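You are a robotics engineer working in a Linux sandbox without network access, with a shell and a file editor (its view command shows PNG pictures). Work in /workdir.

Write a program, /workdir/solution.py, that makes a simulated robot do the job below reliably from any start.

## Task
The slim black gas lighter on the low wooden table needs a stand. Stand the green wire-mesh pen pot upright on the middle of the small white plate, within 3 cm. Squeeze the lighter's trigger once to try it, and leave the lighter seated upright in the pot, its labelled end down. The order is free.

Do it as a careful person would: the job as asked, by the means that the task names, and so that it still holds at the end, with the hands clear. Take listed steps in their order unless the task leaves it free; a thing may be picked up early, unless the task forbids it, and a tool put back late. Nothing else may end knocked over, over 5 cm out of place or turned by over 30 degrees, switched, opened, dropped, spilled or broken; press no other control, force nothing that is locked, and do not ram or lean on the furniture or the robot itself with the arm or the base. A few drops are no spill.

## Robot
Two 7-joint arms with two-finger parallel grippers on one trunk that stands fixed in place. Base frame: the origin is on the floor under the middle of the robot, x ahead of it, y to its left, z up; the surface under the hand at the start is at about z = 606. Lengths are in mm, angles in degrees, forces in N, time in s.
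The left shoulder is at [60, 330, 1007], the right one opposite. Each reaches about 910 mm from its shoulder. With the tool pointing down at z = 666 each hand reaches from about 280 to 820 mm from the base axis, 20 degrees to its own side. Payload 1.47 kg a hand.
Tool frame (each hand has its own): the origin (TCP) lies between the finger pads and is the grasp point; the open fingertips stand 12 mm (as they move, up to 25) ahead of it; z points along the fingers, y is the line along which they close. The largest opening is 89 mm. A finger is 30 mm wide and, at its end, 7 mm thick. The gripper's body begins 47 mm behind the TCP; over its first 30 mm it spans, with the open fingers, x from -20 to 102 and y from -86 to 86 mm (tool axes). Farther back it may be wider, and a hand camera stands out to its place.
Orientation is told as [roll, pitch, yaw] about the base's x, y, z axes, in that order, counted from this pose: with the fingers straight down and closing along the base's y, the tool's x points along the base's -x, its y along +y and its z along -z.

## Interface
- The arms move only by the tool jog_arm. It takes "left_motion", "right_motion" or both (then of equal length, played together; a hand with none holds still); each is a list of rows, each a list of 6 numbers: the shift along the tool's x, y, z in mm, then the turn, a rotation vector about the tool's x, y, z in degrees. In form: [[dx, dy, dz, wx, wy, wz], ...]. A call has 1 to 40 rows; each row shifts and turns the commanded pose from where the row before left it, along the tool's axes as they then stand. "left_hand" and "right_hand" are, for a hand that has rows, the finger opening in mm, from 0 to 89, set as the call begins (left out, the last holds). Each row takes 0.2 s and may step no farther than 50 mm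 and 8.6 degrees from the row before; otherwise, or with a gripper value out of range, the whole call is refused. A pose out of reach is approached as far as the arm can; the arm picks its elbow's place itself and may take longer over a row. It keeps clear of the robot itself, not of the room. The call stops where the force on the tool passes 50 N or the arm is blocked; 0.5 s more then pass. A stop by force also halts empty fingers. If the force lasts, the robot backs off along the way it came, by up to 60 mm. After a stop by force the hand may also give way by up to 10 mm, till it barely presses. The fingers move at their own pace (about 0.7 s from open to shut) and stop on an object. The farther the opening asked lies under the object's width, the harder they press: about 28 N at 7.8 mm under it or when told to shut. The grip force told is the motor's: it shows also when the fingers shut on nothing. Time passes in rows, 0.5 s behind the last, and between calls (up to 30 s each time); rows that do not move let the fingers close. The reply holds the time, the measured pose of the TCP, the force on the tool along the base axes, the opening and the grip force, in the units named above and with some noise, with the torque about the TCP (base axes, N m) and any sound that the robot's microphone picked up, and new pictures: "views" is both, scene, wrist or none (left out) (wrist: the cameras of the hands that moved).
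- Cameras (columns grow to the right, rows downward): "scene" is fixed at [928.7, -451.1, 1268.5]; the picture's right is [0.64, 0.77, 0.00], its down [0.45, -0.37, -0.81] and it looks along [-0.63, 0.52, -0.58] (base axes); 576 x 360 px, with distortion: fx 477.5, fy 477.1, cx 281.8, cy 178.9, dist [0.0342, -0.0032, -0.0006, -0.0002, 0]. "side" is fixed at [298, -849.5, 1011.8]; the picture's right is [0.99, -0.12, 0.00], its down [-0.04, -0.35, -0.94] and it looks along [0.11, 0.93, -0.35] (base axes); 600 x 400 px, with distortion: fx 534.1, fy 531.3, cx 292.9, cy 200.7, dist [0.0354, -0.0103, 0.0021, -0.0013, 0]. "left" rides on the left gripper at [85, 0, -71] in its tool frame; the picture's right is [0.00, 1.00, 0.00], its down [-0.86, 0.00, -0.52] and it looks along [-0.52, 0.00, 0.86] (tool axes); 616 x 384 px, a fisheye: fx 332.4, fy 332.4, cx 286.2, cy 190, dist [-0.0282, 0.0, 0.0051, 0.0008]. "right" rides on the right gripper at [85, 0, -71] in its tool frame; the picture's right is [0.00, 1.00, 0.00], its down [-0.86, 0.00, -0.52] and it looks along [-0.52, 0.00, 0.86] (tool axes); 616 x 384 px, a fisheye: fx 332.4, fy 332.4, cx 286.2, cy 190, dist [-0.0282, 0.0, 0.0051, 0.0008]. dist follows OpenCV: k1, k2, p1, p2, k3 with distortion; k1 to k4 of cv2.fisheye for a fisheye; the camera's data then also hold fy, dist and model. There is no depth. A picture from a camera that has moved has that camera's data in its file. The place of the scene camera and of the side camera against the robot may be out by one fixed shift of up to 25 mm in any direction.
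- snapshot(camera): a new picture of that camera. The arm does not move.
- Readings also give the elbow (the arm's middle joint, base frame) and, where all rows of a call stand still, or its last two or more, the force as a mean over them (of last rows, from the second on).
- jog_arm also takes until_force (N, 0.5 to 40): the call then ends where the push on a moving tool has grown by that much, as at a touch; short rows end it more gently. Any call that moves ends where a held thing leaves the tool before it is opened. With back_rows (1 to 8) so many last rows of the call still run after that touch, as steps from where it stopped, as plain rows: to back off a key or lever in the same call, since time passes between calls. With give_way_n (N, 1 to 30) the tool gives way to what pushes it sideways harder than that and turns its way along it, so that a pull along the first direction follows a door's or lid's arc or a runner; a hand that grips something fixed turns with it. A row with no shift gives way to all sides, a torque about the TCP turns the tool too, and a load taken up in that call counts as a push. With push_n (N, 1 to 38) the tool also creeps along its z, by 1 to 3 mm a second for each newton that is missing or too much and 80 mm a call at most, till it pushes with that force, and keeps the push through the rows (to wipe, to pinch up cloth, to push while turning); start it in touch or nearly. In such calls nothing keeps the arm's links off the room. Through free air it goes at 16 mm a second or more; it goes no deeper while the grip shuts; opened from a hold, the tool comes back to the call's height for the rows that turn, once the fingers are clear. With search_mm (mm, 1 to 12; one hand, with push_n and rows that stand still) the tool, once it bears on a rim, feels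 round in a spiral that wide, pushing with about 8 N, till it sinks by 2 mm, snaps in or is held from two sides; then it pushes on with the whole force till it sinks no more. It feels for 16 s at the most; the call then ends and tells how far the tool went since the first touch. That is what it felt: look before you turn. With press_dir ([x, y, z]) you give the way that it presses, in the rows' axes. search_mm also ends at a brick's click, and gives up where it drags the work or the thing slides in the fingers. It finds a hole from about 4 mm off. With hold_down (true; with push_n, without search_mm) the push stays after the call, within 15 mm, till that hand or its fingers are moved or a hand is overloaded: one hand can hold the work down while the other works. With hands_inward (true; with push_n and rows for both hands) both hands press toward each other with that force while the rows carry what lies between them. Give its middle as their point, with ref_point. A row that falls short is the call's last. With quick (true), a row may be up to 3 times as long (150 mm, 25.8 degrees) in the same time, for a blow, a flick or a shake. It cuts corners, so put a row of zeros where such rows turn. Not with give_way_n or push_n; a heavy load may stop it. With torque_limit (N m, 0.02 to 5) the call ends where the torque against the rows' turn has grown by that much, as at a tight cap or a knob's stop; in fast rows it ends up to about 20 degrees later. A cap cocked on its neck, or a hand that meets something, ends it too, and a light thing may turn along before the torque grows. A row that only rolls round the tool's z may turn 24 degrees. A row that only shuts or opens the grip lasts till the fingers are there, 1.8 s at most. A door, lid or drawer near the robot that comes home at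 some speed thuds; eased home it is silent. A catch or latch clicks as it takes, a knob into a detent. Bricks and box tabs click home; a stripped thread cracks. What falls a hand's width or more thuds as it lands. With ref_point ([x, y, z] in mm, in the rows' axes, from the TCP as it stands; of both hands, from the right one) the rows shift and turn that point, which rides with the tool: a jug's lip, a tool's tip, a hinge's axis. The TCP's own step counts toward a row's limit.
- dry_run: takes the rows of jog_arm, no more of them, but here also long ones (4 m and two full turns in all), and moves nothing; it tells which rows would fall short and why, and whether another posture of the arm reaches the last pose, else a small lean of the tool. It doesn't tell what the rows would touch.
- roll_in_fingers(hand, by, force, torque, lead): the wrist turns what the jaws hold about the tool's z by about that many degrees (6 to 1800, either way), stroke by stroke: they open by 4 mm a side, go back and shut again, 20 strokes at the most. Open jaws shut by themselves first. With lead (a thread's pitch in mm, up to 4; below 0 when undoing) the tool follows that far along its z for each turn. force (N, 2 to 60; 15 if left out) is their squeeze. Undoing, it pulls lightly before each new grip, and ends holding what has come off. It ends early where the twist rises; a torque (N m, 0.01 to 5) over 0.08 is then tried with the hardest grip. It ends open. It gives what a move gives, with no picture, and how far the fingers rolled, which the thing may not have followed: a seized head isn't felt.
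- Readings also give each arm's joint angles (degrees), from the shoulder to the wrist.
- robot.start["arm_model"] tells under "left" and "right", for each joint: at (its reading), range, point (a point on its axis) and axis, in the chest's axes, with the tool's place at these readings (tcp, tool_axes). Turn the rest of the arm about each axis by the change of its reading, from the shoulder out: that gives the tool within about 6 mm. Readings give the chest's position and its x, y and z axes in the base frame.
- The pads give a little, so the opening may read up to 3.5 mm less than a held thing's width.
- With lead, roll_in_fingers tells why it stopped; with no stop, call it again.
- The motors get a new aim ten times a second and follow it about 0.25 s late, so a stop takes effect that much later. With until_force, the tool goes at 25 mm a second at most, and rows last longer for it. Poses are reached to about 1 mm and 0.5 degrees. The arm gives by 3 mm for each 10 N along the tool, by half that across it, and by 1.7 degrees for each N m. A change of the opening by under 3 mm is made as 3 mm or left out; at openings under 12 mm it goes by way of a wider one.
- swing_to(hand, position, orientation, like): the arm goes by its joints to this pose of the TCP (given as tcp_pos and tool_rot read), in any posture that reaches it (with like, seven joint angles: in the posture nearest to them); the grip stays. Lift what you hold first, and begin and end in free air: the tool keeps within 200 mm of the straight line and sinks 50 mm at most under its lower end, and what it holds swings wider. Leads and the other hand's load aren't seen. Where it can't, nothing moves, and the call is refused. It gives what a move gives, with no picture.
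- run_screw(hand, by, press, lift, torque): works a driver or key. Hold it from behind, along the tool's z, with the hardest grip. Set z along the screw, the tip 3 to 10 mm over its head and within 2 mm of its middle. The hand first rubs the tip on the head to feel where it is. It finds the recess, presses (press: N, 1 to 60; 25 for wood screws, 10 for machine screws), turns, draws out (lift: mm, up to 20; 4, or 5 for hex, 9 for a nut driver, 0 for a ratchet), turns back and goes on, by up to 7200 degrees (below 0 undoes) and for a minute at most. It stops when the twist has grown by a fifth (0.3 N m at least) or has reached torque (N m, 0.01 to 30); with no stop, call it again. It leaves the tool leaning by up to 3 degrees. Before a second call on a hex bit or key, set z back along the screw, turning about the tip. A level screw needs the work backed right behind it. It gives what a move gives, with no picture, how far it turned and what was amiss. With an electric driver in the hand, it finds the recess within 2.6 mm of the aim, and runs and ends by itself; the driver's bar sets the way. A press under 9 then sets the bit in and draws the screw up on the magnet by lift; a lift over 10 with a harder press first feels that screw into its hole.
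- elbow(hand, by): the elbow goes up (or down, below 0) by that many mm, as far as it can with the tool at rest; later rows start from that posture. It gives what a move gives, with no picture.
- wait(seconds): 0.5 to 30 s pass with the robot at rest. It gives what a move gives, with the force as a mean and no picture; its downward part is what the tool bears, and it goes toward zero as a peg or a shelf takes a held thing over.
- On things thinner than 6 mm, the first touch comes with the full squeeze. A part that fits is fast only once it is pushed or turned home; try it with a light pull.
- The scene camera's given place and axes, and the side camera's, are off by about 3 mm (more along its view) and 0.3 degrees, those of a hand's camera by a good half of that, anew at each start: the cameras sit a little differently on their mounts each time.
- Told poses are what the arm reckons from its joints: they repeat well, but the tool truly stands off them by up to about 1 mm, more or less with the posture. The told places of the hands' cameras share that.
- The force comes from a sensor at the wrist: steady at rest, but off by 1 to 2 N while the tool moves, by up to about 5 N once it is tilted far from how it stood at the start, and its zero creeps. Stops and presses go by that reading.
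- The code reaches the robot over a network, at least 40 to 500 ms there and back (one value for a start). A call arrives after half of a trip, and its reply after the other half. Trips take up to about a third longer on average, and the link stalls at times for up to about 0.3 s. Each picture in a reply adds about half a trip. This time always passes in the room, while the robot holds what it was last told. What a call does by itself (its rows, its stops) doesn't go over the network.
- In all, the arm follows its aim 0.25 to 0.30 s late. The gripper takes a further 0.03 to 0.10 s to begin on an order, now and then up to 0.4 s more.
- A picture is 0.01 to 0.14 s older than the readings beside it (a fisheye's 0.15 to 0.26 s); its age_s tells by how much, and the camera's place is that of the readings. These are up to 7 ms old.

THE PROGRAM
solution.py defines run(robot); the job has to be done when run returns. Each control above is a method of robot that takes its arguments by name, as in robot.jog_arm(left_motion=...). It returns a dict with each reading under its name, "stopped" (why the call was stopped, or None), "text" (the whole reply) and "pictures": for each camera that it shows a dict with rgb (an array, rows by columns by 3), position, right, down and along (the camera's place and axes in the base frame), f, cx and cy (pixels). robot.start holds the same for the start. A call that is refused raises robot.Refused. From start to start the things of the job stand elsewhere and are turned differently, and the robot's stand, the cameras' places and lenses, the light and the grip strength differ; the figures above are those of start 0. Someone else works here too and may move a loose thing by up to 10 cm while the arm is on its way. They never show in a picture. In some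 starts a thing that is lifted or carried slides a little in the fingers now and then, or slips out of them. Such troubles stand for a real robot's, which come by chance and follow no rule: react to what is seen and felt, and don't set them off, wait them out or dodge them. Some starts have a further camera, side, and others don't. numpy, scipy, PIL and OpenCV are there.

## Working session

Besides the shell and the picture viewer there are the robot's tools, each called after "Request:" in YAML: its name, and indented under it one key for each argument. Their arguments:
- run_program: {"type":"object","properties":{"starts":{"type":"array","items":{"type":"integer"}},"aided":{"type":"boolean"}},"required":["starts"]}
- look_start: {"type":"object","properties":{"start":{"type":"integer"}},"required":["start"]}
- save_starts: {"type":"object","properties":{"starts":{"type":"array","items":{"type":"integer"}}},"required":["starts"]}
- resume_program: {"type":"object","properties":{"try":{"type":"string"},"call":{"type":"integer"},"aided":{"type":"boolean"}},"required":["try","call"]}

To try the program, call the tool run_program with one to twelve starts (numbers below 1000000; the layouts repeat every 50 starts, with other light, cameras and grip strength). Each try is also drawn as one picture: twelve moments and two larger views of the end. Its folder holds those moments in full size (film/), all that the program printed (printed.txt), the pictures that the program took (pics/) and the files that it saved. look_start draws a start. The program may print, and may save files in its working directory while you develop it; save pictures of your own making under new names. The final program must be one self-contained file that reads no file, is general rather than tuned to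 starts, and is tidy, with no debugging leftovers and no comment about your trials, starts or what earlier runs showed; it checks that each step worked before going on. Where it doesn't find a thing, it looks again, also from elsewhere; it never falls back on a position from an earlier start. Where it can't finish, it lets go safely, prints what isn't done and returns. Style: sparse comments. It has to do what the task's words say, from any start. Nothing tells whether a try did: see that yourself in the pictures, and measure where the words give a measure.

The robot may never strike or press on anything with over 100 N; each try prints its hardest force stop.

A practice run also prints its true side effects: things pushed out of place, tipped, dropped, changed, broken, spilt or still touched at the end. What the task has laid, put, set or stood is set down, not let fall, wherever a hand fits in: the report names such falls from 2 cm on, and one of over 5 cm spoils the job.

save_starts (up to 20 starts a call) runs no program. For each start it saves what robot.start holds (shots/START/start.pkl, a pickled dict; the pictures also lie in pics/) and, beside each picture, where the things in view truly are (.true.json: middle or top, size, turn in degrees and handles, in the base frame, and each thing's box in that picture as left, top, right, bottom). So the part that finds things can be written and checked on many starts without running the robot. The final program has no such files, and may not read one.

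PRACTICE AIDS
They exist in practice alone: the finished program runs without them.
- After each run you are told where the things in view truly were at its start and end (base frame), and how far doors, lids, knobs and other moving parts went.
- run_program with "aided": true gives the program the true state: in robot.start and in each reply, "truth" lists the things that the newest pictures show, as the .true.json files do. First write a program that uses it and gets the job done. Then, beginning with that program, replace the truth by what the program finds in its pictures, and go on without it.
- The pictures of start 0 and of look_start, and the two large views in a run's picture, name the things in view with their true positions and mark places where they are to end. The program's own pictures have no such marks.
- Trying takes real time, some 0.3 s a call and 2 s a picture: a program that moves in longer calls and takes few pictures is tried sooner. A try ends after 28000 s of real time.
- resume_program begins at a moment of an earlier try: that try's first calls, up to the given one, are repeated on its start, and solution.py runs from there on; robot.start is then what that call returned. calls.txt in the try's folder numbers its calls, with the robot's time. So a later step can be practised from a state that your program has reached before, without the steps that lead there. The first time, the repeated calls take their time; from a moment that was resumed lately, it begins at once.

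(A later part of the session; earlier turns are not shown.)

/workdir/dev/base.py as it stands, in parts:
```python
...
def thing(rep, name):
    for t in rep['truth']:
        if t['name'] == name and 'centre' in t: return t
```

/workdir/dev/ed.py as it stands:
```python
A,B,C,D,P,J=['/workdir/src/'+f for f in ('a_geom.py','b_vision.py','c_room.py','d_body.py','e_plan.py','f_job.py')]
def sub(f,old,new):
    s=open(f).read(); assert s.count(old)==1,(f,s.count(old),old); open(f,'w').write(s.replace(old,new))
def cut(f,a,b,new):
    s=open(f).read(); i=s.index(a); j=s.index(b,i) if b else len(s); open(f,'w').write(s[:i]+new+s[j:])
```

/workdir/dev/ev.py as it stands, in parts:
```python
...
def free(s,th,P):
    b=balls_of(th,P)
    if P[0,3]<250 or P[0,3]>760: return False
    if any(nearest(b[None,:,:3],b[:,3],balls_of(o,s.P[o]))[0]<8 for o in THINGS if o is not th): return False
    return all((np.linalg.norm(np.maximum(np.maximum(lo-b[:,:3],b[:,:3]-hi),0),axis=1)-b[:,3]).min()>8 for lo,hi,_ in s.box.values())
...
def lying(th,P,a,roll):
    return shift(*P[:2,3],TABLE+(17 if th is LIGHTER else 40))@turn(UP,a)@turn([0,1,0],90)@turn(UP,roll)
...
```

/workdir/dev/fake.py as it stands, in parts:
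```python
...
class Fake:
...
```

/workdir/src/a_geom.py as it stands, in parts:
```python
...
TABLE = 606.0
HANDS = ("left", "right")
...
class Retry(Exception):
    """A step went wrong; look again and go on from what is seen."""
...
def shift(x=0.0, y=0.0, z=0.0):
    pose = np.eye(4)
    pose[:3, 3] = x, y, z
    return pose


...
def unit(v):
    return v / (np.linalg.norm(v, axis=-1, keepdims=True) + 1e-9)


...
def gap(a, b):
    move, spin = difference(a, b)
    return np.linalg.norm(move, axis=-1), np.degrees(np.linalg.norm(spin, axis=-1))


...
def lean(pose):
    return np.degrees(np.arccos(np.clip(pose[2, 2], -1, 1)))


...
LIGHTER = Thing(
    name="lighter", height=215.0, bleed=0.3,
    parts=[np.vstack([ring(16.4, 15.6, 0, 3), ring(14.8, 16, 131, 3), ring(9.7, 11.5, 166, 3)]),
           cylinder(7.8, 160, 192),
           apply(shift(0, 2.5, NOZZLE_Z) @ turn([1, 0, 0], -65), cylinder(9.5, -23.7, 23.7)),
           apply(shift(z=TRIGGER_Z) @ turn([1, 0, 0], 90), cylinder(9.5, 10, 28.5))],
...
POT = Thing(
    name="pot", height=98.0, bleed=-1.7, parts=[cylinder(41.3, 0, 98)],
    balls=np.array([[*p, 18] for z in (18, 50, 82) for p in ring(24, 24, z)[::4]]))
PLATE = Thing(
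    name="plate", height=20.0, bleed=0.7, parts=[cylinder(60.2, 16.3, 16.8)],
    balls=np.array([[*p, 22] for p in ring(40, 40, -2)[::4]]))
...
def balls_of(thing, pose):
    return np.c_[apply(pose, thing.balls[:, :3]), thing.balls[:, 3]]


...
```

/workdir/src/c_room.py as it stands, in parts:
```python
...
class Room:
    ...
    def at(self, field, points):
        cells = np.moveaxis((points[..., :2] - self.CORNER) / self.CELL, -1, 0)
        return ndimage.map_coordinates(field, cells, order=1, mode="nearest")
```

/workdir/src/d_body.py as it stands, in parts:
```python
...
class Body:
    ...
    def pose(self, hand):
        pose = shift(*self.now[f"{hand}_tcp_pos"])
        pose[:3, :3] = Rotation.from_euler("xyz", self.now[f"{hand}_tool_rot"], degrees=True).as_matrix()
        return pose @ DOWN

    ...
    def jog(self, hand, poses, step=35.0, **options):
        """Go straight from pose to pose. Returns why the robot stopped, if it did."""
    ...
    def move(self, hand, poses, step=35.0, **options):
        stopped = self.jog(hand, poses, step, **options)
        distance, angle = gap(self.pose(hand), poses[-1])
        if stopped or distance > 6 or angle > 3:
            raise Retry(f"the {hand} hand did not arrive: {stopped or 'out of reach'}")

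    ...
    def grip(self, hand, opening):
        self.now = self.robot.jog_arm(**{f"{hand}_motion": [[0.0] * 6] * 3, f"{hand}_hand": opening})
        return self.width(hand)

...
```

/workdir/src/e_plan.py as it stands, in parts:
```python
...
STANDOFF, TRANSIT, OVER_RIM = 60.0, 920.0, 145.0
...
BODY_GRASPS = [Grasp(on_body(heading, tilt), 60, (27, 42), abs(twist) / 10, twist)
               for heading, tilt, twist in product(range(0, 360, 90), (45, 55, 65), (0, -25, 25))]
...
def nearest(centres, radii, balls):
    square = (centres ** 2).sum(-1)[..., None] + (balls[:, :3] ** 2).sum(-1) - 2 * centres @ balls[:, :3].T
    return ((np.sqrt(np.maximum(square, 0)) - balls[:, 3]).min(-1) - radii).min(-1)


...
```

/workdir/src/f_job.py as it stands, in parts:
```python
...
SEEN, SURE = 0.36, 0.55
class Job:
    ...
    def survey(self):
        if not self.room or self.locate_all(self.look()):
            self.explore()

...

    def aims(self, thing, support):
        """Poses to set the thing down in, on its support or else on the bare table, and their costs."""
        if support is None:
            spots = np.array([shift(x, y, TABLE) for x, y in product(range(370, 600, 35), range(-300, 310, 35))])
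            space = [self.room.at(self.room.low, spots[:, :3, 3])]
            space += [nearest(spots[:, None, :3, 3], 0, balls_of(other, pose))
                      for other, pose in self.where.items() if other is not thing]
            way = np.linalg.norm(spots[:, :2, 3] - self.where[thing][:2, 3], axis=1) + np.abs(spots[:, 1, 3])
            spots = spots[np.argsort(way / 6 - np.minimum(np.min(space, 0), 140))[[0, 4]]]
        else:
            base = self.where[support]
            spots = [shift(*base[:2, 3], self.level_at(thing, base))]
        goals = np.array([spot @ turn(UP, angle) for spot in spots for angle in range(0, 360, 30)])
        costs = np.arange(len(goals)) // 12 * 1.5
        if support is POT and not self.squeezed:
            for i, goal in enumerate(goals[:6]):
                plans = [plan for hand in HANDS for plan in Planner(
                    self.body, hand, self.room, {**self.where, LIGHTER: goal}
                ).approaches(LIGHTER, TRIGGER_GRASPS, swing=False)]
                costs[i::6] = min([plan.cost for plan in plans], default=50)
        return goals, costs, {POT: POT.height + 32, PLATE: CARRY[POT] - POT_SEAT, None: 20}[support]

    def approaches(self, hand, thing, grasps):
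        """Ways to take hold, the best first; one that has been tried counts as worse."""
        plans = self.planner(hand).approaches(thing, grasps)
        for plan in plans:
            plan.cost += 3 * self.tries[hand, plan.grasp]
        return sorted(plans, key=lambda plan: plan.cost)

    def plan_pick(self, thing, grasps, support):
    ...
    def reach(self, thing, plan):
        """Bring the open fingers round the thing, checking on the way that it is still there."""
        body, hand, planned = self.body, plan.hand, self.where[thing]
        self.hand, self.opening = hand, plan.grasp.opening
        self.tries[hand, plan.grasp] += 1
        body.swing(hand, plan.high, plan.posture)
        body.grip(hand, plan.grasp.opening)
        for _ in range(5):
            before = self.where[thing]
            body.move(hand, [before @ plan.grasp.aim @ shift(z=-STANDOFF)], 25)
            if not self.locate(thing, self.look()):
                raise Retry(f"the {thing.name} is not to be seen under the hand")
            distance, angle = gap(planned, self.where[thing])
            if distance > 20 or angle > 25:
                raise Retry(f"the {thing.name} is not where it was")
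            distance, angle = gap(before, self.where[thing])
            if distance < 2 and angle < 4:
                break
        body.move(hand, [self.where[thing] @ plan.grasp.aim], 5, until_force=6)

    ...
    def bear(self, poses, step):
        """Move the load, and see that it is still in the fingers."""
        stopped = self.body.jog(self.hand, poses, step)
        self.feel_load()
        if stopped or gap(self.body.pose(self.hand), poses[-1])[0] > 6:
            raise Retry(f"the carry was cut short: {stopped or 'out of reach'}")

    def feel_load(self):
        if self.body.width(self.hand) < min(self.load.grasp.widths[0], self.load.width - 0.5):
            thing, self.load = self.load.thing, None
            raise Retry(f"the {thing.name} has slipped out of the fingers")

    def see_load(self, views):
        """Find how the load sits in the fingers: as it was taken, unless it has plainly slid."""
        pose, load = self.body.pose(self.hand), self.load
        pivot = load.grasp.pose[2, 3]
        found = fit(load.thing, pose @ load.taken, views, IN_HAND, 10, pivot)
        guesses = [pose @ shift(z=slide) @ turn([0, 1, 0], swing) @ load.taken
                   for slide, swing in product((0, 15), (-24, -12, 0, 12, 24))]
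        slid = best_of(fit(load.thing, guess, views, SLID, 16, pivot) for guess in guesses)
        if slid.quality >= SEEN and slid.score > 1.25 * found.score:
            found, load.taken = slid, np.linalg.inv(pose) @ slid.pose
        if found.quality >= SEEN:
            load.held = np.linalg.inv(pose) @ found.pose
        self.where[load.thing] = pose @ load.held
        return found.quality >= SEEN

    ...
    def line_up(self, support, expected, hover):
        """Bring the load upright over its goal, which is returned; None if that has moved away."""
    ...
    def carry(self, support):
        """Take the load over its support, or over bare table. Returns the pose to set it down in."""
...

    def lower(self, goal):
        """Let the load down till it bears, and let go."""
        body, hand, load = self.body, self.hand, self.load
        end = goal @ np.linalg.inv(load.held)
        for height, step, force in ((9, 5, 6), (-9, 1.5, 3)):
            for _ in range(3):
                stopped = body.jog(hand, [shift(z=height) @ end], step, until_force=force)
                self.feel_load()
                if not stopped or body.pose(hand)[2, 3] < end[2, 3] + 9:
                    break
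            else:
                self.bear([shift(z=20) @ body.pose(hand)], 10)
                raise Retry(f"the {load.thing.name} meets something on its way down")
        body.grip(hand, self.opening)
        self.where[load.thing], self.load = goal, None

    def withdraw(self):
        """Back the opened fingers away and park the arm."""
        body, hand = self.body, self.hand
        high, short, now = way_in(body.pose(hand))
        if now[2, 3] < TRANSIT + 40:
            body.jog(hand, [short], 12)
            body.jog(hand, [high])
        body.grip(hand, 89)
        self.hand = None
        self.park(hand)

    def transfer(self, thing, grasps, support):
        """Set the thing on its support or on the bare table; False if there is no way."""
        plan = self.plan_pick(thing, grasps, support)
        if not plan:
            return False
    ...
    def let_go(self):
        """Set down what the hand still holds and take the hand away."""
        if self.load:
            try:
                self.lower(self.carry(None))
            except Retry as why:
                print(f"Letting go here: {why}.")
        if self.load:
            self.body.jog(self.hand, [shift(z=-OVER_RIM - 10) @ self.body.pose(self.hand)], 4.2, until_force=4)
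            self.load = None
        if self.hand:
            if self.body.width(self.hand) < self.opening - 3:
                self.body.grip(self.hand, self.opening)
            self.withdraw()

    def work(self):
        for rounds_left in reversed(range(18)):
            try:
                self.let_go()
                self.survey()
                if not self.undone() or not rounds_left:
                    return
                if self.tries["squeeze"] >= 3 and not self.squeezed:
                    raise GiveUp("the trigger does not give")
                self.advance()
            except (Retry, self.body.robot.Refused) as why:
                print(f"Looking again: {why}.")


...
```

```bash
cd /workdir && cat > /tmp/e.py <<'EOF'
exec(open('dev/ed.py').read())
sub(J,"if slid.quality >= SEEN and slid.score > 1.25 * found.score:","if slid.quality >= SEEN and slid.score > 1.2 * found.score and max(gap(found.pose, slid.pose)) > 6:")
cut(J,"    def lower(","    def withdraw(",'''    def lower(self, goal):
        """Let the load down till it bears, and let go."""
        body, hand, load = self.body, self.hand, self.load
        end = goal @ np.linalg.inv(load.held)

        def height():
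            return body.pose(hand)[2, 3] - end[2, 3]

        if height() > 18:
            body.jog(hand, [shift(z=12) @ end], 5, until_force=6)
        for _ in range(4):
            self.feel_load()
            before = height()
            if not body.jog(hand, [shift(z=-16) @ end], 1.5, until_force=3) or height() > before - 2:
                break
        self.feel_load()
        if height() > 38:
            self.bear([shift(z=20) @ body.pose(hand)], 10)
            raise Retry(f"the {load.thing.name} meets something on its way down")
        body.grip(hand, self.opening)
        self.where[load.thing], self.load = goal, None

    def put_down(self):
        """Stand the load on the table, right where it is if there is room."""
        place = self.where[self.load.thing] = self.body.pose(self.hand) @ self.load.held
        here, goal = shift(*place[:2, 3], TABLE), None
        if lean(place) < 25 and self.space(self.load.thing, here[None])[0] > 45:
            goal = self.line_up(None, here, max(place[2, 3] - TABLE, 5))
        self.lower(self.carry(None) if goal is None else goal)

''')
sub(J,"                self.lower(self.carry(None))\n","                self.put_down()\n")
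cut(J,"            space = [self.room.at","            way = np.linalg","")
sub(J,"np.minimum(np.min(space, 0), 140)","np.minimum(self.space(thing, spots), 140)")
sub(J,"    def aims(self",'''    def space(self, thing, spots):
        """How far each spot on the table lies from everything but the thing."""
        others = [balls_of(other, pose) for other, pose in self.where.items() if other is not thing]
        return np.minimum(self.room.at(self.room.low, spots[:, :3, 3]),
                          nearest(spots[:, None, :3, 3], 0, np.vstack(others)))

    def aims(self''')
sub(J,'''            body.move(hand, [before @ plan.grasp.aim @ shift(z=-STANDOFF)], 25)''','''            body.move(hand, [before @ plan.grasp.aim @ shift(z=-STANDOFF)], 6, until_force=6)''')
sub(J,"reversed(range(18))","reversed(range(30))")
EOF
python /tmp/e.py; cat > dev/t8.py <<'EOF'
exec(open('dev/ev.py').read().split("if __name__")[0])
np.set_printoptions(precision=0,suppress=True,linewidth=160)
# how often can a lying lighter be taken? planner only, true poses
def test(n,count):
    r=Fake(n); job=Job(r); job.survey(); rng=np.random.default_rng(n); out=[]
    r.P[POT]=shift(z=8)@r.P[PLATE]; job.where[POT]=r.P[POT]; job.set_down.add(POT); line=unit((r.P[LIGHTER]-r.P[PLATE])[:3,3])
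    while len(out)<count:
        foot=r.P[PLATE][:3,3]+line*rng.uniform(70,130)+[*rng.normal(0,20,2),0]; a=rng.uniform(0,360)
        P=lying(LIGHTER,shift(*foot),a,rng.choice([0,180]))
        if not free(r,LIGHTER,P): continue
        job.where[LIGHTER]=P; ap=[len(job.approaches(h,LIGHTER,BODY_GRASPS)) for h in HANDS]; plan=job.plan_pick(LIGHTER,BODY_GRASPS,None)
        out.append('%.0f'%plan.cost if plan else 'NO(a%.0f %s ap%s)'%(a,foot[:2],ap))
    print(n,r.P[PLATE][:2,3],*out,flush=True)
for n in map(int,sys.argv[1:]): test(n,8)
EOF
(timeout 550 python dev/t8.py 2 15 0 8 > /tmp/a.txt 2>&1 & timeout 550 python dev/t8.py 3 14 18 27 > /tmp/b.txt 2>&1; wait); cat /tmp/a.txt /tmp/b.txt | cut -c1-260
```

```text
Traceback (most recent call last):
  File "/workdir/dev/t8.py", line 1, in <module>
    exec(open('dev/ev.py').read().split("if __name__")[0])
    ~~~~^^^^^^^^^^^^^^^^^^^^^^^^^^^^^^^^^^^^^^^^^^^^^^^^^^
  File "<string>", line 2
    exec(open('dev/fake.py').read().split("
                                          ^
SyntaxError: unterminated string literal (detected at line 2)
Traceback (most recent call last):
  File "/workdir/dev/t8.py", line 1, in <module>
    exec(open('dev/ev.py').read().split("if __name__")[0])
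    ~~~~^^^^^^^^^^^^^^^^^^^^^^^^^^^^^^^^^^^^^^^^^^^^^^^^^^
  File "<string>", line 2
    exec(open('dev/fake.py').read().split("
                                          ^
SyntaxError: unterminated string literal (detected at line 2)
```

```bash
cd /workdir && ls . dev src && wc -l src/*.py && cat src/a_geom.py
```

```text
.:
dev
pics
runs
shots
solution.py
src
start0
v

dev:
base.py
build.sh
cam.py
dbg.py
dbg2.py
e1.py
e2.py
e3.py
e4.py
e5.py
ed.py
ev.py
f1.py
fake.py
hdr.py
inhand.py
kin.py
lay.py
lg.sh
mont.py
ov.py
pv.py
shape.py
shape2.py
summ.py
t1.py
t2.py
t3.py
t4.py
t5.py
t6.py
t7.py
t8.py
tr.py
trace.py
tv.py
wrap.py

src:
a_geom.py
b_vision.py
c_room.py
d_body.py
e_plan.py
f_job.py
  221 src/a_geom.py
  252 src/b_vision.py
   48 src/c_room.py
   65 src/d_body.py
  182 src/e_plan.py
  423 src/f_job.py
 1191 total
"""Stand the pen pot on the plate, seat the lighter in it, and squeeze its trigger once."""
from collections import Counter
from dataclasses import dataclass
from itertools import product
from types import SimpleNamespace

import cv2
import numpy as np
from scipy import ndimage
from scipy.spatial.transform import Rotation

TABLE = 606.0
HANDS = ("left", "right")
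OTHER = {"left": "right", "right": "left"}
UP = np.array([0.0, 0.0, 1.0])


class Retry(Exception):
    """A step went wrong; look again and go on from what is seen."""


class GiveUp(Exception):
    """The job cannot be finished."""


# ---------------------------------------------------------------- poses

def shift(x=0.0, y=0.0, z=0.0):
    pose = np.eye(4)
    pose[:3, 3] = x, y, z
    return pose


def turn(axis, degrees):
    pose = np.eye(4)
    pose[:3, :3] = Rotation.from_rotvec(np.radians(degrees) * np.asarray(axis, float)).as_matrix()
    return pose


DOWN = turn([0, 1, 0], 180)


def tool(point, heading, tilt):
    """Fingers down, then leant by tilt toward the heading; they close level."""
    return shift(*point) @ turn(UP, heading) @ turn([0, 1, 0], -tilt) @ DOWN


def apply(pose, points):
    return points @ np.swapaxes(pose[..., :3, :3], -1, -2) + pose[..., None, :3, 3]


def unit(v):
    return v / (np.linalg.norm(v, axis=-1, keepdims=True) + 1e-9)


def difference(a, b):
    """Shift and rotation vector, in base axes, that lead from pose a to pose b."""
    spin = b[..., :3, :3] @ np.swapaxes(a[..., :3, :3], -1, -2)
    return b[..., :3, 3] - a[..., :3, 3], Rotation.from_matrix(spin).as_rotvec()


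def gap(a, b):
    move, spin = difference(a, b)
    return np.linalg.norm(move, axis=-1), np.degrees(np.linalg.norm(spin, axis=-1))


def between(a, b, share):
    move, spin = difference(a, b)
    pose = a.copy()
    pose[..., :3, 3] += move * share
    pose[..., :3, :3] = Rotation.from_rotvec(spin * share).as_matrix() @ a[..., :3, :3]
    return pose


def lean(pose):
    return np.degrees(np.arccos(np.clip(pose[2, 2], -1, 1)))


def upright(pose):
    """The pose, turned about its origin the shortest way till its z points up."""
    result = turn(unit(np.cross(pose[:3, 2], UP)), lean(pose)) @ pose
    result[:3, 3] = pose[:3, 3]
    return result


def yaw(pose):
    level = upright(pose)
    return np.degrees(np.arctan2(level[1, 0], level[0, 0]))


def apart(a, b):
    return np.hypot(*(a[:2, 3] - b[:2, 3]))


# ---------------------------------------------------------------- the things

def ring(rx, ry, z, power=2.0):
    angle = np.linspace(0, 2 * np.pi, 32, endpoint=False)
    x, y = (np.sign(v) * np.abs(v) ** (2 / power) for v in (np.cos(angle), np.sin(angle)))
    return np.stack([rx * x, ry * y, np.full_like(x, z)], 1)


def cylinder(radius, low, high):
    return np.vstack([ring(radius, radius, low), ring(radius, radius, high)])


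@dataclass(eq=False)
class Thing:
    """Convex parts for seeing it and balls for avoiding it, about the middle of its foot.

    bleed is by how many pixels its colour spreads past its outline.
    """
    name: str
    height: float
    bleed: float
    parts: list
    balls: np.ndarray


# The lighter's trigger faces its -y.
TRIGGER_Z, TRIGGER_Y, NOZZLE_Z = 125.5, -7.0, 196.0
POT_SEAT, POT_FLOOR = 8.0, 4.5
LIGHTER = Thing(
    name="lighter", height=215.0, bleed=0.3,
    parts=[np.vstack([ring(16.4, 15.6, 0, 3), ring(14.8, 16, 131, 3), ring(9.7, 11.5, 166, 3)]),
           cylinder(7.8, 160, 192),
           apply(shift(0, 2.5, NOZZLE_Z) @ turn([1, 0, 0], -65), cylinder(9.5, -23.7, 23.7)),
           apply(shift(z=TRIGGER_Z) @ turn([1, 0, 0], 90), cylinder(9.5, 10, 28.5))],
    balls=np.array([[0, 0, z, 19] for z in range(19, 165, 28)]
                   + [[0, -21, 125, 12], [0, -12, 188, 14], [0, 16, 201, 14]], float))
POT = Thing(
    name="pot", height=98.0, bleed=-1.7, parts=[cylinder(41.3, 0, 98)],
    balls=np.array([[*p, 18] for z in (18, 50, 82) for p in ring(24, 24, z)[::4]]))
PLATE = Thing(
    name="plate", height=20.0, bleed=0.7, parts=[cylinder(60.2, 16.3, 16.8)],
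    balls=np.array([[*p, 22] for p in ring(40, 40, -2)[::4]]))
THINGS = (POT, PLATE, LIGHTER)


def balls_of(thing, pose):
    return np.c_[apply(pose, thing.balls[:, :3]), thing.balls[:, 3]]


# ---------------------------------------------------------------- the arms

def fingertip(opening):
    """How far the fingertips stand ahead of the TCP."""
    return 25.6 - 55 + np.sqrt(55 ** 2 - (opening / 2 - 8.1) ** 2)


def hand_balls(opening):
    """Balls [x, y, z, radius] that cover the gripper; the first six are its fingers."""
    y, tip = opening / 2, fingertip(opening)
    pairs = [[0, y + 3, tip - 10, 13], [0, y + 9, tip - 38, 17], [0, y + 26, tip - 68, 17],
             [0, 28, -70, 27], [0, 18, -115, 36]]
    single = [[0, 0, -160, 45], [0, 0, -205, 42], [0, 0, -250, 43],
              [-42, 0, -105, 26], [92, 0, -82, 24], [60, 0, -112, 14]]
    return np.array([[x, s * y, z, r] for x, y, z, r in pairs for s in (1, -1)] + single, float)


class Arm:
    """Kinematics of one arm, for many postures at once."""

    def __init__(self, name, start):
        model, chest = start["arm_model"][name], np.array(start["chest position"])
        self.side = 1 if name == "left" else -1
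        self.zero, self.limits = np.radians(model["at"]), np.radians(model["range"])
        self.limits[3] = np.radians([32, 165])
        self.points, self.axes = np.array(model["point"]) + chest, unit(np.array(model["axis"]))
        self.tcp = shift(*(np.array(model["tcp"]) + chest))
        self.tcp[:3, :3] = Rotation.from_matrix(np.array(model["tool_axes"]).T).as_matrix()

    def forward(self, q):
        pose = np.tile(np.eye(4), (len(q), 1, 1))
        points, axes = [], []
        for point, axis, angle in zip(self.points, self.axes, (q - self.zero).T):
            points.append(pose[:, :3, :3] @ point + pose[:, :3, 3])
            axes.append(pose[:, :3, :3] @ axis)
            joint = np.tile(np.eye(4), (len(q), 1, 1))
            joint[:, :3, :3] = Rotation.from_rotvec(angle[:, None] * axis).as_matrix()
            joint[:, :3, 3] = point - joint[:, :3, :3] @ point
            pose = pose @ joint
        return pose @ self.tcp, np.stack(points, 1), np.stack(axes, 1)

    def solve(self, q, goal, rounds):
        """Least joint motion toward the goal, as the robot's own control does it."""
        for _ in range(rounds):
            pose, points, axes = self.forward(q)
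            move, spin = difference(pose, goal)
            rates = np.concatenate([np.cross(axes, pose[:, None, :3, 3] - points) / 400, axes], 2)
            square = np.swapaxes(rates, 1, 2) @ rates + 1e-3 * np.eye(6)
            step = (rates @ np.linalg.solve(square, np.hstack([move / 400, spin])[..., None]))[..., 0]
            q = q + step / np.maximum(1, np.abs(step).max(1, keepdims=True) / 0.5)
        return q

    def postures(self, goals, now):
        """Several postures for each goal, and the goal's index for each."""
        seeds = np.radians([[-swivel * 0.8, 20, swivel, 115, roll, 55, 0] for swivel, roll in
                            ((-60, 35), (-30, 15), (0, 0), (30, -15), (60, -35), (0, -80), (0, 80))])
        reach = goals[:, :3, 3] - 230 * goals[:, :3, 2] - self.points[0]
        q = np.tile(np.vstack([seeds, now]), (len(goals), 1, 1))
        q[:, :-1, 0] -= self.side * np.arctan2(reach[:, 1:2], reach[:, :1])
        index = np.repeat(np.arange(len(goals)), len(seeds) + 1)
        q, goals = q.reshape(-1, 7), goals[index]
        pose, _, axes = self.forward(q)
        q[:, 6] += np.sum(difference(pose, goals)[1] * axes[:, 6], 1)
        return (self.solve(q, goals, 14) + np.pi) % (2 * np.pi) - np.pi, index

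    def balls(self, q, opening):
        """TCP poses, and centres and radii of balls that cover the hand and the arm."""
        pose, points, axes = self.forward(q)
        shoulder, upper, elbow, wrist = (points[:, i] for i in (1, 2, 3, 4))
        out, bend = axes[:, 3] * self.side, axes[:, 5] * self.side
        back = axes[:, 4] * self.side
        links = [(wrist, 45), (wrist + 65 * bend, 48), (wrist + 65 * back + 50 * bend, 46),
                 (wrist + 125 * back + 15 * bend, 45), (wrist + 190 * back, 48),
                 (wrist + 250 * back + 30 * out, 52), (wrist + 320 * back + 80 * out, 55),
                 (elbow + 80 * out, 55), (elbow - 10 * out, 55), (0.3 * shoulder + 0.7 * upper, 58)]
        hand = hand_balls(opening)
        centres = np.concatenate([apply(pose, hand[:, :3]), np.stack([c for c, _ in links], 1)], 1)
        return pose, centres, np.r_[hand[:, 3], [r for _, r in links]]
```

```bash
cd /workdir && cat src/b_vision.py
```

```text
# ---------------------------------------------------------------- seeing

def finger_shapes(opening):
    """Convex point sets, in tool axes, round what the hand camera sees of its own fingers."""
    y, tip = opening / 2, fingertip(opening)
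    boxes = [[(15, y, y + 8, tip), (15, y, y + 9, tip - 20)],
             [(16, y, y + 13, tip - 14), (16, y - 2, y + 21, tip - 48)],
             [(17, y - 3, y + 21, tip - 36), (17, 0, y + 45, -62)]]
    return [np.array([[sx * x, side * v, z] for x, low, high, z in box for sx in (1, -1) for v in (low, high)])
            for box in boxes for side in (1, -1)]


class View:
    """A hand camera's picture. Its maps are +1 on a colour, -1 off it and 0 where hidden."""

    def __init__(self, picture, shapes, balls):
        self.eye = np.array(picture["position"], float)
        self.axes = np.array([picture["right"], picture["down"], picture["along"]], float)
        self.focal = np.array([picture["f"], picture["fy"]])
        self.centre = np.array([picture["cx"], picture["cy"]])
        self.dist = np.array(picture["dist"])
        rgb = cv2.GaussianBlur(np.asarray(picture["rgb"], np.float32), (0, 0), 0.7)
        self.size = rgb.shape[:2]
        rows, columns = np.indices(self.size)
        self.open = np.hypot(columns - self.centre[0], rows - self.centre[1]) < 1.03 * self.focal[0]
        self.open &= ~self.cover(shapes, balls, 4)
        self.maps = self.colours(rgb)

    def colours(self, rgb):
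        red, green, blue = cv2.split(rgb)
        soft = cv2.GaussianBlur(rgb, (0, 0), 1.0) + 4
        warmth = np.log(soft[..., 0] / soft[..., 1])
        wood = self.open & (warmth > np.percentile(warmth[self.open], 80) - 0.15)
        level, tint = np.median(red[wood]), np.median(warmth[wood])
        grey = np.clip((tint - 0.2 - warmth) / 0.15, 0, 1)

        leaf = (green - np.maximum(red, blue)) / (green + 25)
        mesh = morph(ndimage.binary_fill_holes(morph(leaf > 0.14, cv2.MORPH_CLOSE, 7)), cv2.MORPH_OPEN, 1)
        pot = np.maximum(np.clip((leaf - 0.14) / 0.14, -1, 1), 2.0 * morph(mesh, cv2.MORPH_ERODE, 1) - 1)
        lighter = np.clip((0.47 + 0.3 * grey - red / level) / 0.15, -1, 1)
        plate = np.clip((blue / level - 0.7) / 0.3, -1, 1)
        plate[morph(mesh, cv2.MORPH_DILATE, 2)] = 0
        lighter[morph(leaf > 0.1, cv2.MORPH_DILATE, 1)] = 0

        red, green, blue = cv2.split(cv2.GaussianBlur(cv2.medianBlur(rgb.astype(np.uint8), 9) * np.float32(1), (0, 0), 2))
        hue, richness = (green - blue) / np.maximum(red - blue, 5), (red - blue) / (red + 5)
        bare = np.where(hue < np.median(hue[wood]) + 0.045, 1.0, -0.6)
        bare[(richness < 0.65 * np.median(richness[wood])) | (red < 0.3 * level)] = -1
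        maps = {"pot": pot, "plate": plate, "lighter": lighter, "table": bare}
        return {name: (values * self.open).astype(np.float32) for name, values in maps.items()}

    def project(self, points):
        x, y, z = np.moveaxis((points - self.eye) @ self.axes.T, -1, 0)
        radius = np.hypot(x, y) + 1e-9
        angle = np.minimum(np.arctan2(radius, z), 1.5)
        bent = angle * np.polyval([*self.dist[::-1], 1], angle ** 2) / radius
        return np.stack([x * bent, y * bent], -1) * self.focal + self.centre

    def sample(self, image, points):
        pixels = np.moveaxis(self.project(points)[..., ::-1], -1, 0)
        return ndimage.map_coordinates(image, pixels, order=1, output=np.float32)

    def cover(self, shapes, balls, margin):
        """Mask of the pixels that convex point sets and balls cover."""
        shapes = [np.linspace(s[:, None], s[None, ::max(1, len(s) // 8)], 5).reshape(-1, 3) for s in shapes]
        for *centre, radius in balls:
            if (centre - self.eye) @ self.axes[2] > radius:
                shapes.append(centre + ring(radius, radius, 0) @ facing(centre - self.eye))
        mask = np.zeros(self.size, np.uint8)
        for shape in shapes:
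            cv2.fillConvexPoly(mask, cv2.convexHull(np.round(self.project(shape)).astype(np.int32)), 1)
        return morph(mask, cv2.MORPH_DILATE, margin)


def morph(mask, operation, radius):
    disc = cv2.getStructuringElement(cv2.MORPH_ELLIPSE, (2 * radius + 1,) * 2)
    return cv2.morphologyEx(np.uint8(mask), operation, disc) > 0


def facing(direction):
    """Three axes, as rows, the last of which is the direction."""
    along = unit(direction)
    right = unit(np.cross(along, [0.31, 0.87, 0.38]))
    return np.array([right, np.cross(along, right), along])


def outline(thing, pose, eye, spacing):
    """Points on the thing's silhouette as seen from eye, and their outward directions."""
    parts = [apply(pose, part) for part in thing.parts]
    axes = facing(apply(pose, UP[None] * thing.height * 0.6)[0] - eye)

    def flat(points):
        local = (points - eye) @ axes.T
        return local[:, :2] / np.maximum(local[:, 2:], 1)

    rims = [part[cv2.convexHull(flat(part).astype(np.float32) * 1e3, returnPoints=False)[:, 0]]
            for part in parts]
    points, normals = [], []
    for rim in rims:
        edges = np.roll(rim, -1, 0) - rim
        across = np.cross(edges, unit(rim - eye))
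        ends = np.cumsum(np.linalg.norm(across, axis=1)) + 1e-6
        places = np.arange(spacing / 2, ends[-1], spacing)
        edge = np.searchsorted(ends, places)
        share = 1 - (ends[edge] - places) / np.diff(ends, prepend=0)[edge]
        found = rim[edge] + edges[edge] * share[:, None]
        shown = np.ones(len(found), bool)
        for other in rims:
            if other is not rim:
                walls = unit(np.cross(np.roll(other, -1, 0) - other, other - eye))
                shown &= ((found - eye) @ walls.T).max(1) > 1.0
        points.append(found[shown])
        normals.append(unit(across[edge])[shown])
    return np.vstack(points), np.vstack(normals)


def edges_near(thing, pose, view, reach):
    """For each outline point: how far out the picture's edge lies, and how plain it is."""
    points, normals = outline(thing, pose, view.eye, 3.0)
    pixel = np.linalg.norm(points - view.eye, axis=1) / view.focal[0]
    steps = np.linspace(-1, 1, 33)
    span = np.maximum(reach, 4 * pixel)
    values = view.sample(view.maps[thing.name],
                         points[:, None] + (span[:, None] * steps)[..., None] * normals[:, None])
    inner = ndimage.uniform_filter1d(values, 7, axis=1, mode="nearest")
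    plain = np.minimum(inner[:, 1:-7], -inner[:, 8:])
    before, after = values[:, 4:-4], values[:, 5:-3]
    plain = np.where((before > 0) & (after <= 0), plain, 0)
    best = np.argmax(plain * (1 - 0.6 * np.abs(steps[4:-4])), 1)
    rows = np.arange(len(points))
    part = before[rows, best] / np.maximum(before[rows, best] - after[rows, best], 1e-6)
    offset = (steps[4 + best] + np.clip(part, 0, 1) / 16) * span - thing.bleed * pixel
    visible = (np.abs(values[:, 10:-10]) > 0).all(1)
    return points, normals, pixel, offset, np.clip(2 * plain[rows, best], 0, 1), visible


# How far a guess may be off: in mm along, and in degrees about, the base axes.
ON_TABLE = (30, 30, 0.5, 0.2, 0.2, 40)
ON_SUPPORT = (20, 20, 2, 2.5, 2.5, 40)
IN_HAND = (4, 4, 12, 0.8, 0.8, 4)
SLID = (8, 8, 15, 7, 7, 3)
ANYHOW = (30, 30, 15, 20, 20, 40)


def fit(thing, guess, views, spread, reach=14.0, pivot=0.0):
    """Pull the thing's outline onto the pictures' edges, turning it about the height pivot on its axis.

    Each picture may also shift a little on its own, as the cameras' places are not exact.
    """
    centre = apply(guess, UP[None] * pivot)[0]
    stiffness = np.diag(np.r_[spread, [1.5] * 3 * len(views)] ** -2.0)
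    state = np.zeros(len(stiffness))

    def posed():
        pose = shift(*(centre + state[:3])) @ turn(state[3:6], 1) @ shift(*-centre) @ guess
        return pose, [shift(*own) @ pose for own in state[6:].reshape(-1, 3)]

    for span in np.geomspace(reach, 4.0, 9):
        rows, misses, weights = [], [], []
        for mine, view, pose in zip(np.eye(len(views)), views, posed()[1]):
            points, normals, pixel, offset, plain, _ = edges_near(thing, pose, view, span)
            turning = np.radians(np.cross(points - centre - state[:3], normals))
            if thing is not LIGHTER:
                turning -= np.outer(turning @ pose[:3, 2], pose[:3, 2])
            rows.append(np.hstack([normals, turning, np.kron(mine, normals)]))
            misses.append(offset)
            weights.append(plain / (1 + 2 * pixel) ** 2)
        rows, misses, weights = np.vstack(rows), np.concatenate(misses), np.concatenate(weights)
        step = np.zeros(len(state))
        for scale in (span, span / 2.5):
            weighted = rows.T * weights / (1 + ((misses - rows @ step) / scale) ** 2) ** 2
            step = np.linalg.solve(weighted @ rows + stiffness, weighted @ misses - stiffness @ state)
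        state += step

    hits = seen = 0
    for view, pose in zip(views, posed()[1]):
        _, _, pixel, offset, plain, visible = edges_near(thing, pose, view, 5.0)
        hits += np.sum(visible * plain * np.exp(-(offset / (1.2 + pixel)) ** 4))
        seen += np.sum(visible)
    quality = hits / (seen + 12)
    return SimpleNamespace(pose=posed()[0], hits=hits, quality=quality, score=hits * quality)


def fills(thing, pose, views):
    """Whether the thing's colour is where it should be, even if its edges are lost in the background."""
    values = []
    for view in views:
        points, normals = outline(thing, pose, view.eye, 3.0)
        values.extend(view.sample(view.maps[thing.name], points - 5 * normals))
    return np.sum(np.greater(values, 0)) > 30 + 6 * np.sum(np.less(values, 0))


def search(thing, attitudes, views, count):
    """Likely poses of the thing on the table, among the attitudes shifted about."""
    tile = np.array([[x, y, 0] for x, y in product(np.arange(-45.5, 49, 7), repeat=2)])
    scores, poses = [], []
    for attitude, x, y in product(attitudes, range(230, 830, 98), range(-540, 540, 98)):
        pose = shift(x, y) @ attitude
        middles = apply(pose, UP[None] * thing.height * 0.48) + tile
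        looks = np.array([view.sample(view.maps[thing.name], middles) for view in views])
        offsets = tile[looks.max(0) > 0.3]
        if not len(offsets):
            continue
        score = 0
        for view in views:
            points, normals = outline(thing, pose, view.eye, 14.0)
            inside, outside = (view.sample(view.maps[thing.name], offsets[:, None] + points + side * normals)
                               for side in (-7, 7))
            score = score + np.maximum(np.minimum(inside, -outside), 0).mean(1)
        scores.append(score.max())
        poses.append(shift(*offsets[score.argmax()]) @ pose)
    return [poses[i] for i in np.argsort(scores)[::-1][:count]]


def best_of(fits):
    return max(fits, key=lambda f: f.score, default=SimpleNamespace(pose=None, hits=0, quality=0, score=0))


def refine(thing, pose, views, level):
    """The fit of a thing that stands near the pose on a surface of height level."""
    pose = shift(z=level - pose[2, 3]) @ upright(pose)
    spread = ON_TABLE if level == TABLE else ON_SUPPORT
    kept = fit(thing, pose, views, spread)
    if thing is not LIGHTER:
        return kept
    turned = best_of(fit(thing, upright(kept.pose) @ turn(UP, angle), views, spread) for angle in range(45, 360, 45))
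    return turned if turned.score > 1.06 * kept.score else kept


def find_standing(thing, views, level_at):
    places = search(thing, [shift(z=TABLE)], views, 4)
    found = best_of(fit(thing, shift(z=level_at(pose) - TABLE) @ pose, views, ON_TABLE) for pose in places)
    return refine(thing, found.pose, views, level_at(found.pose)) if found.hits else found


def find_lying(thing, views):
    rolls, radius, arc = ((0, 180), 17, 360) if thing is LIGHTER else ((0,), 40, 180)
    attitudes = [shift(z=TABLE + radius) @ turn(UP, angle) @ turn([0, 1, 0], 90) @ turn(UP, roll)
                 @ shift(z=-thing.height / 2) for angle, roll in product(range(0, arc, 15), rolls)]
    found = best_of(fit(thing, pose, views, ANYHOW, 20) for pose in search(thing, attitudes, views, 8))
    if found.hits and thing is LIGHTER:
        found = best_of(fit(thing, found.pose @ turn(UP, angle), views, ANYHOW) for angle in range(0, 360, 90))
    return found


def find_leaning(pot, views):
    """The lighter's fit when it leans on the pot's rim."""
    guesses = [pot @ turn(UP, way) @ shift(-19, 0, POT_FLOOR + 6) @ turn([0, 1, 0], 23) @ turn(UP, angle)
               for way, angle in product(range(0, 360, 30), range(0, 360, 90))]
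    return best_of(fit(LIGHTER, pose, views, ANYHOW, 20) for pose in guesses)
```

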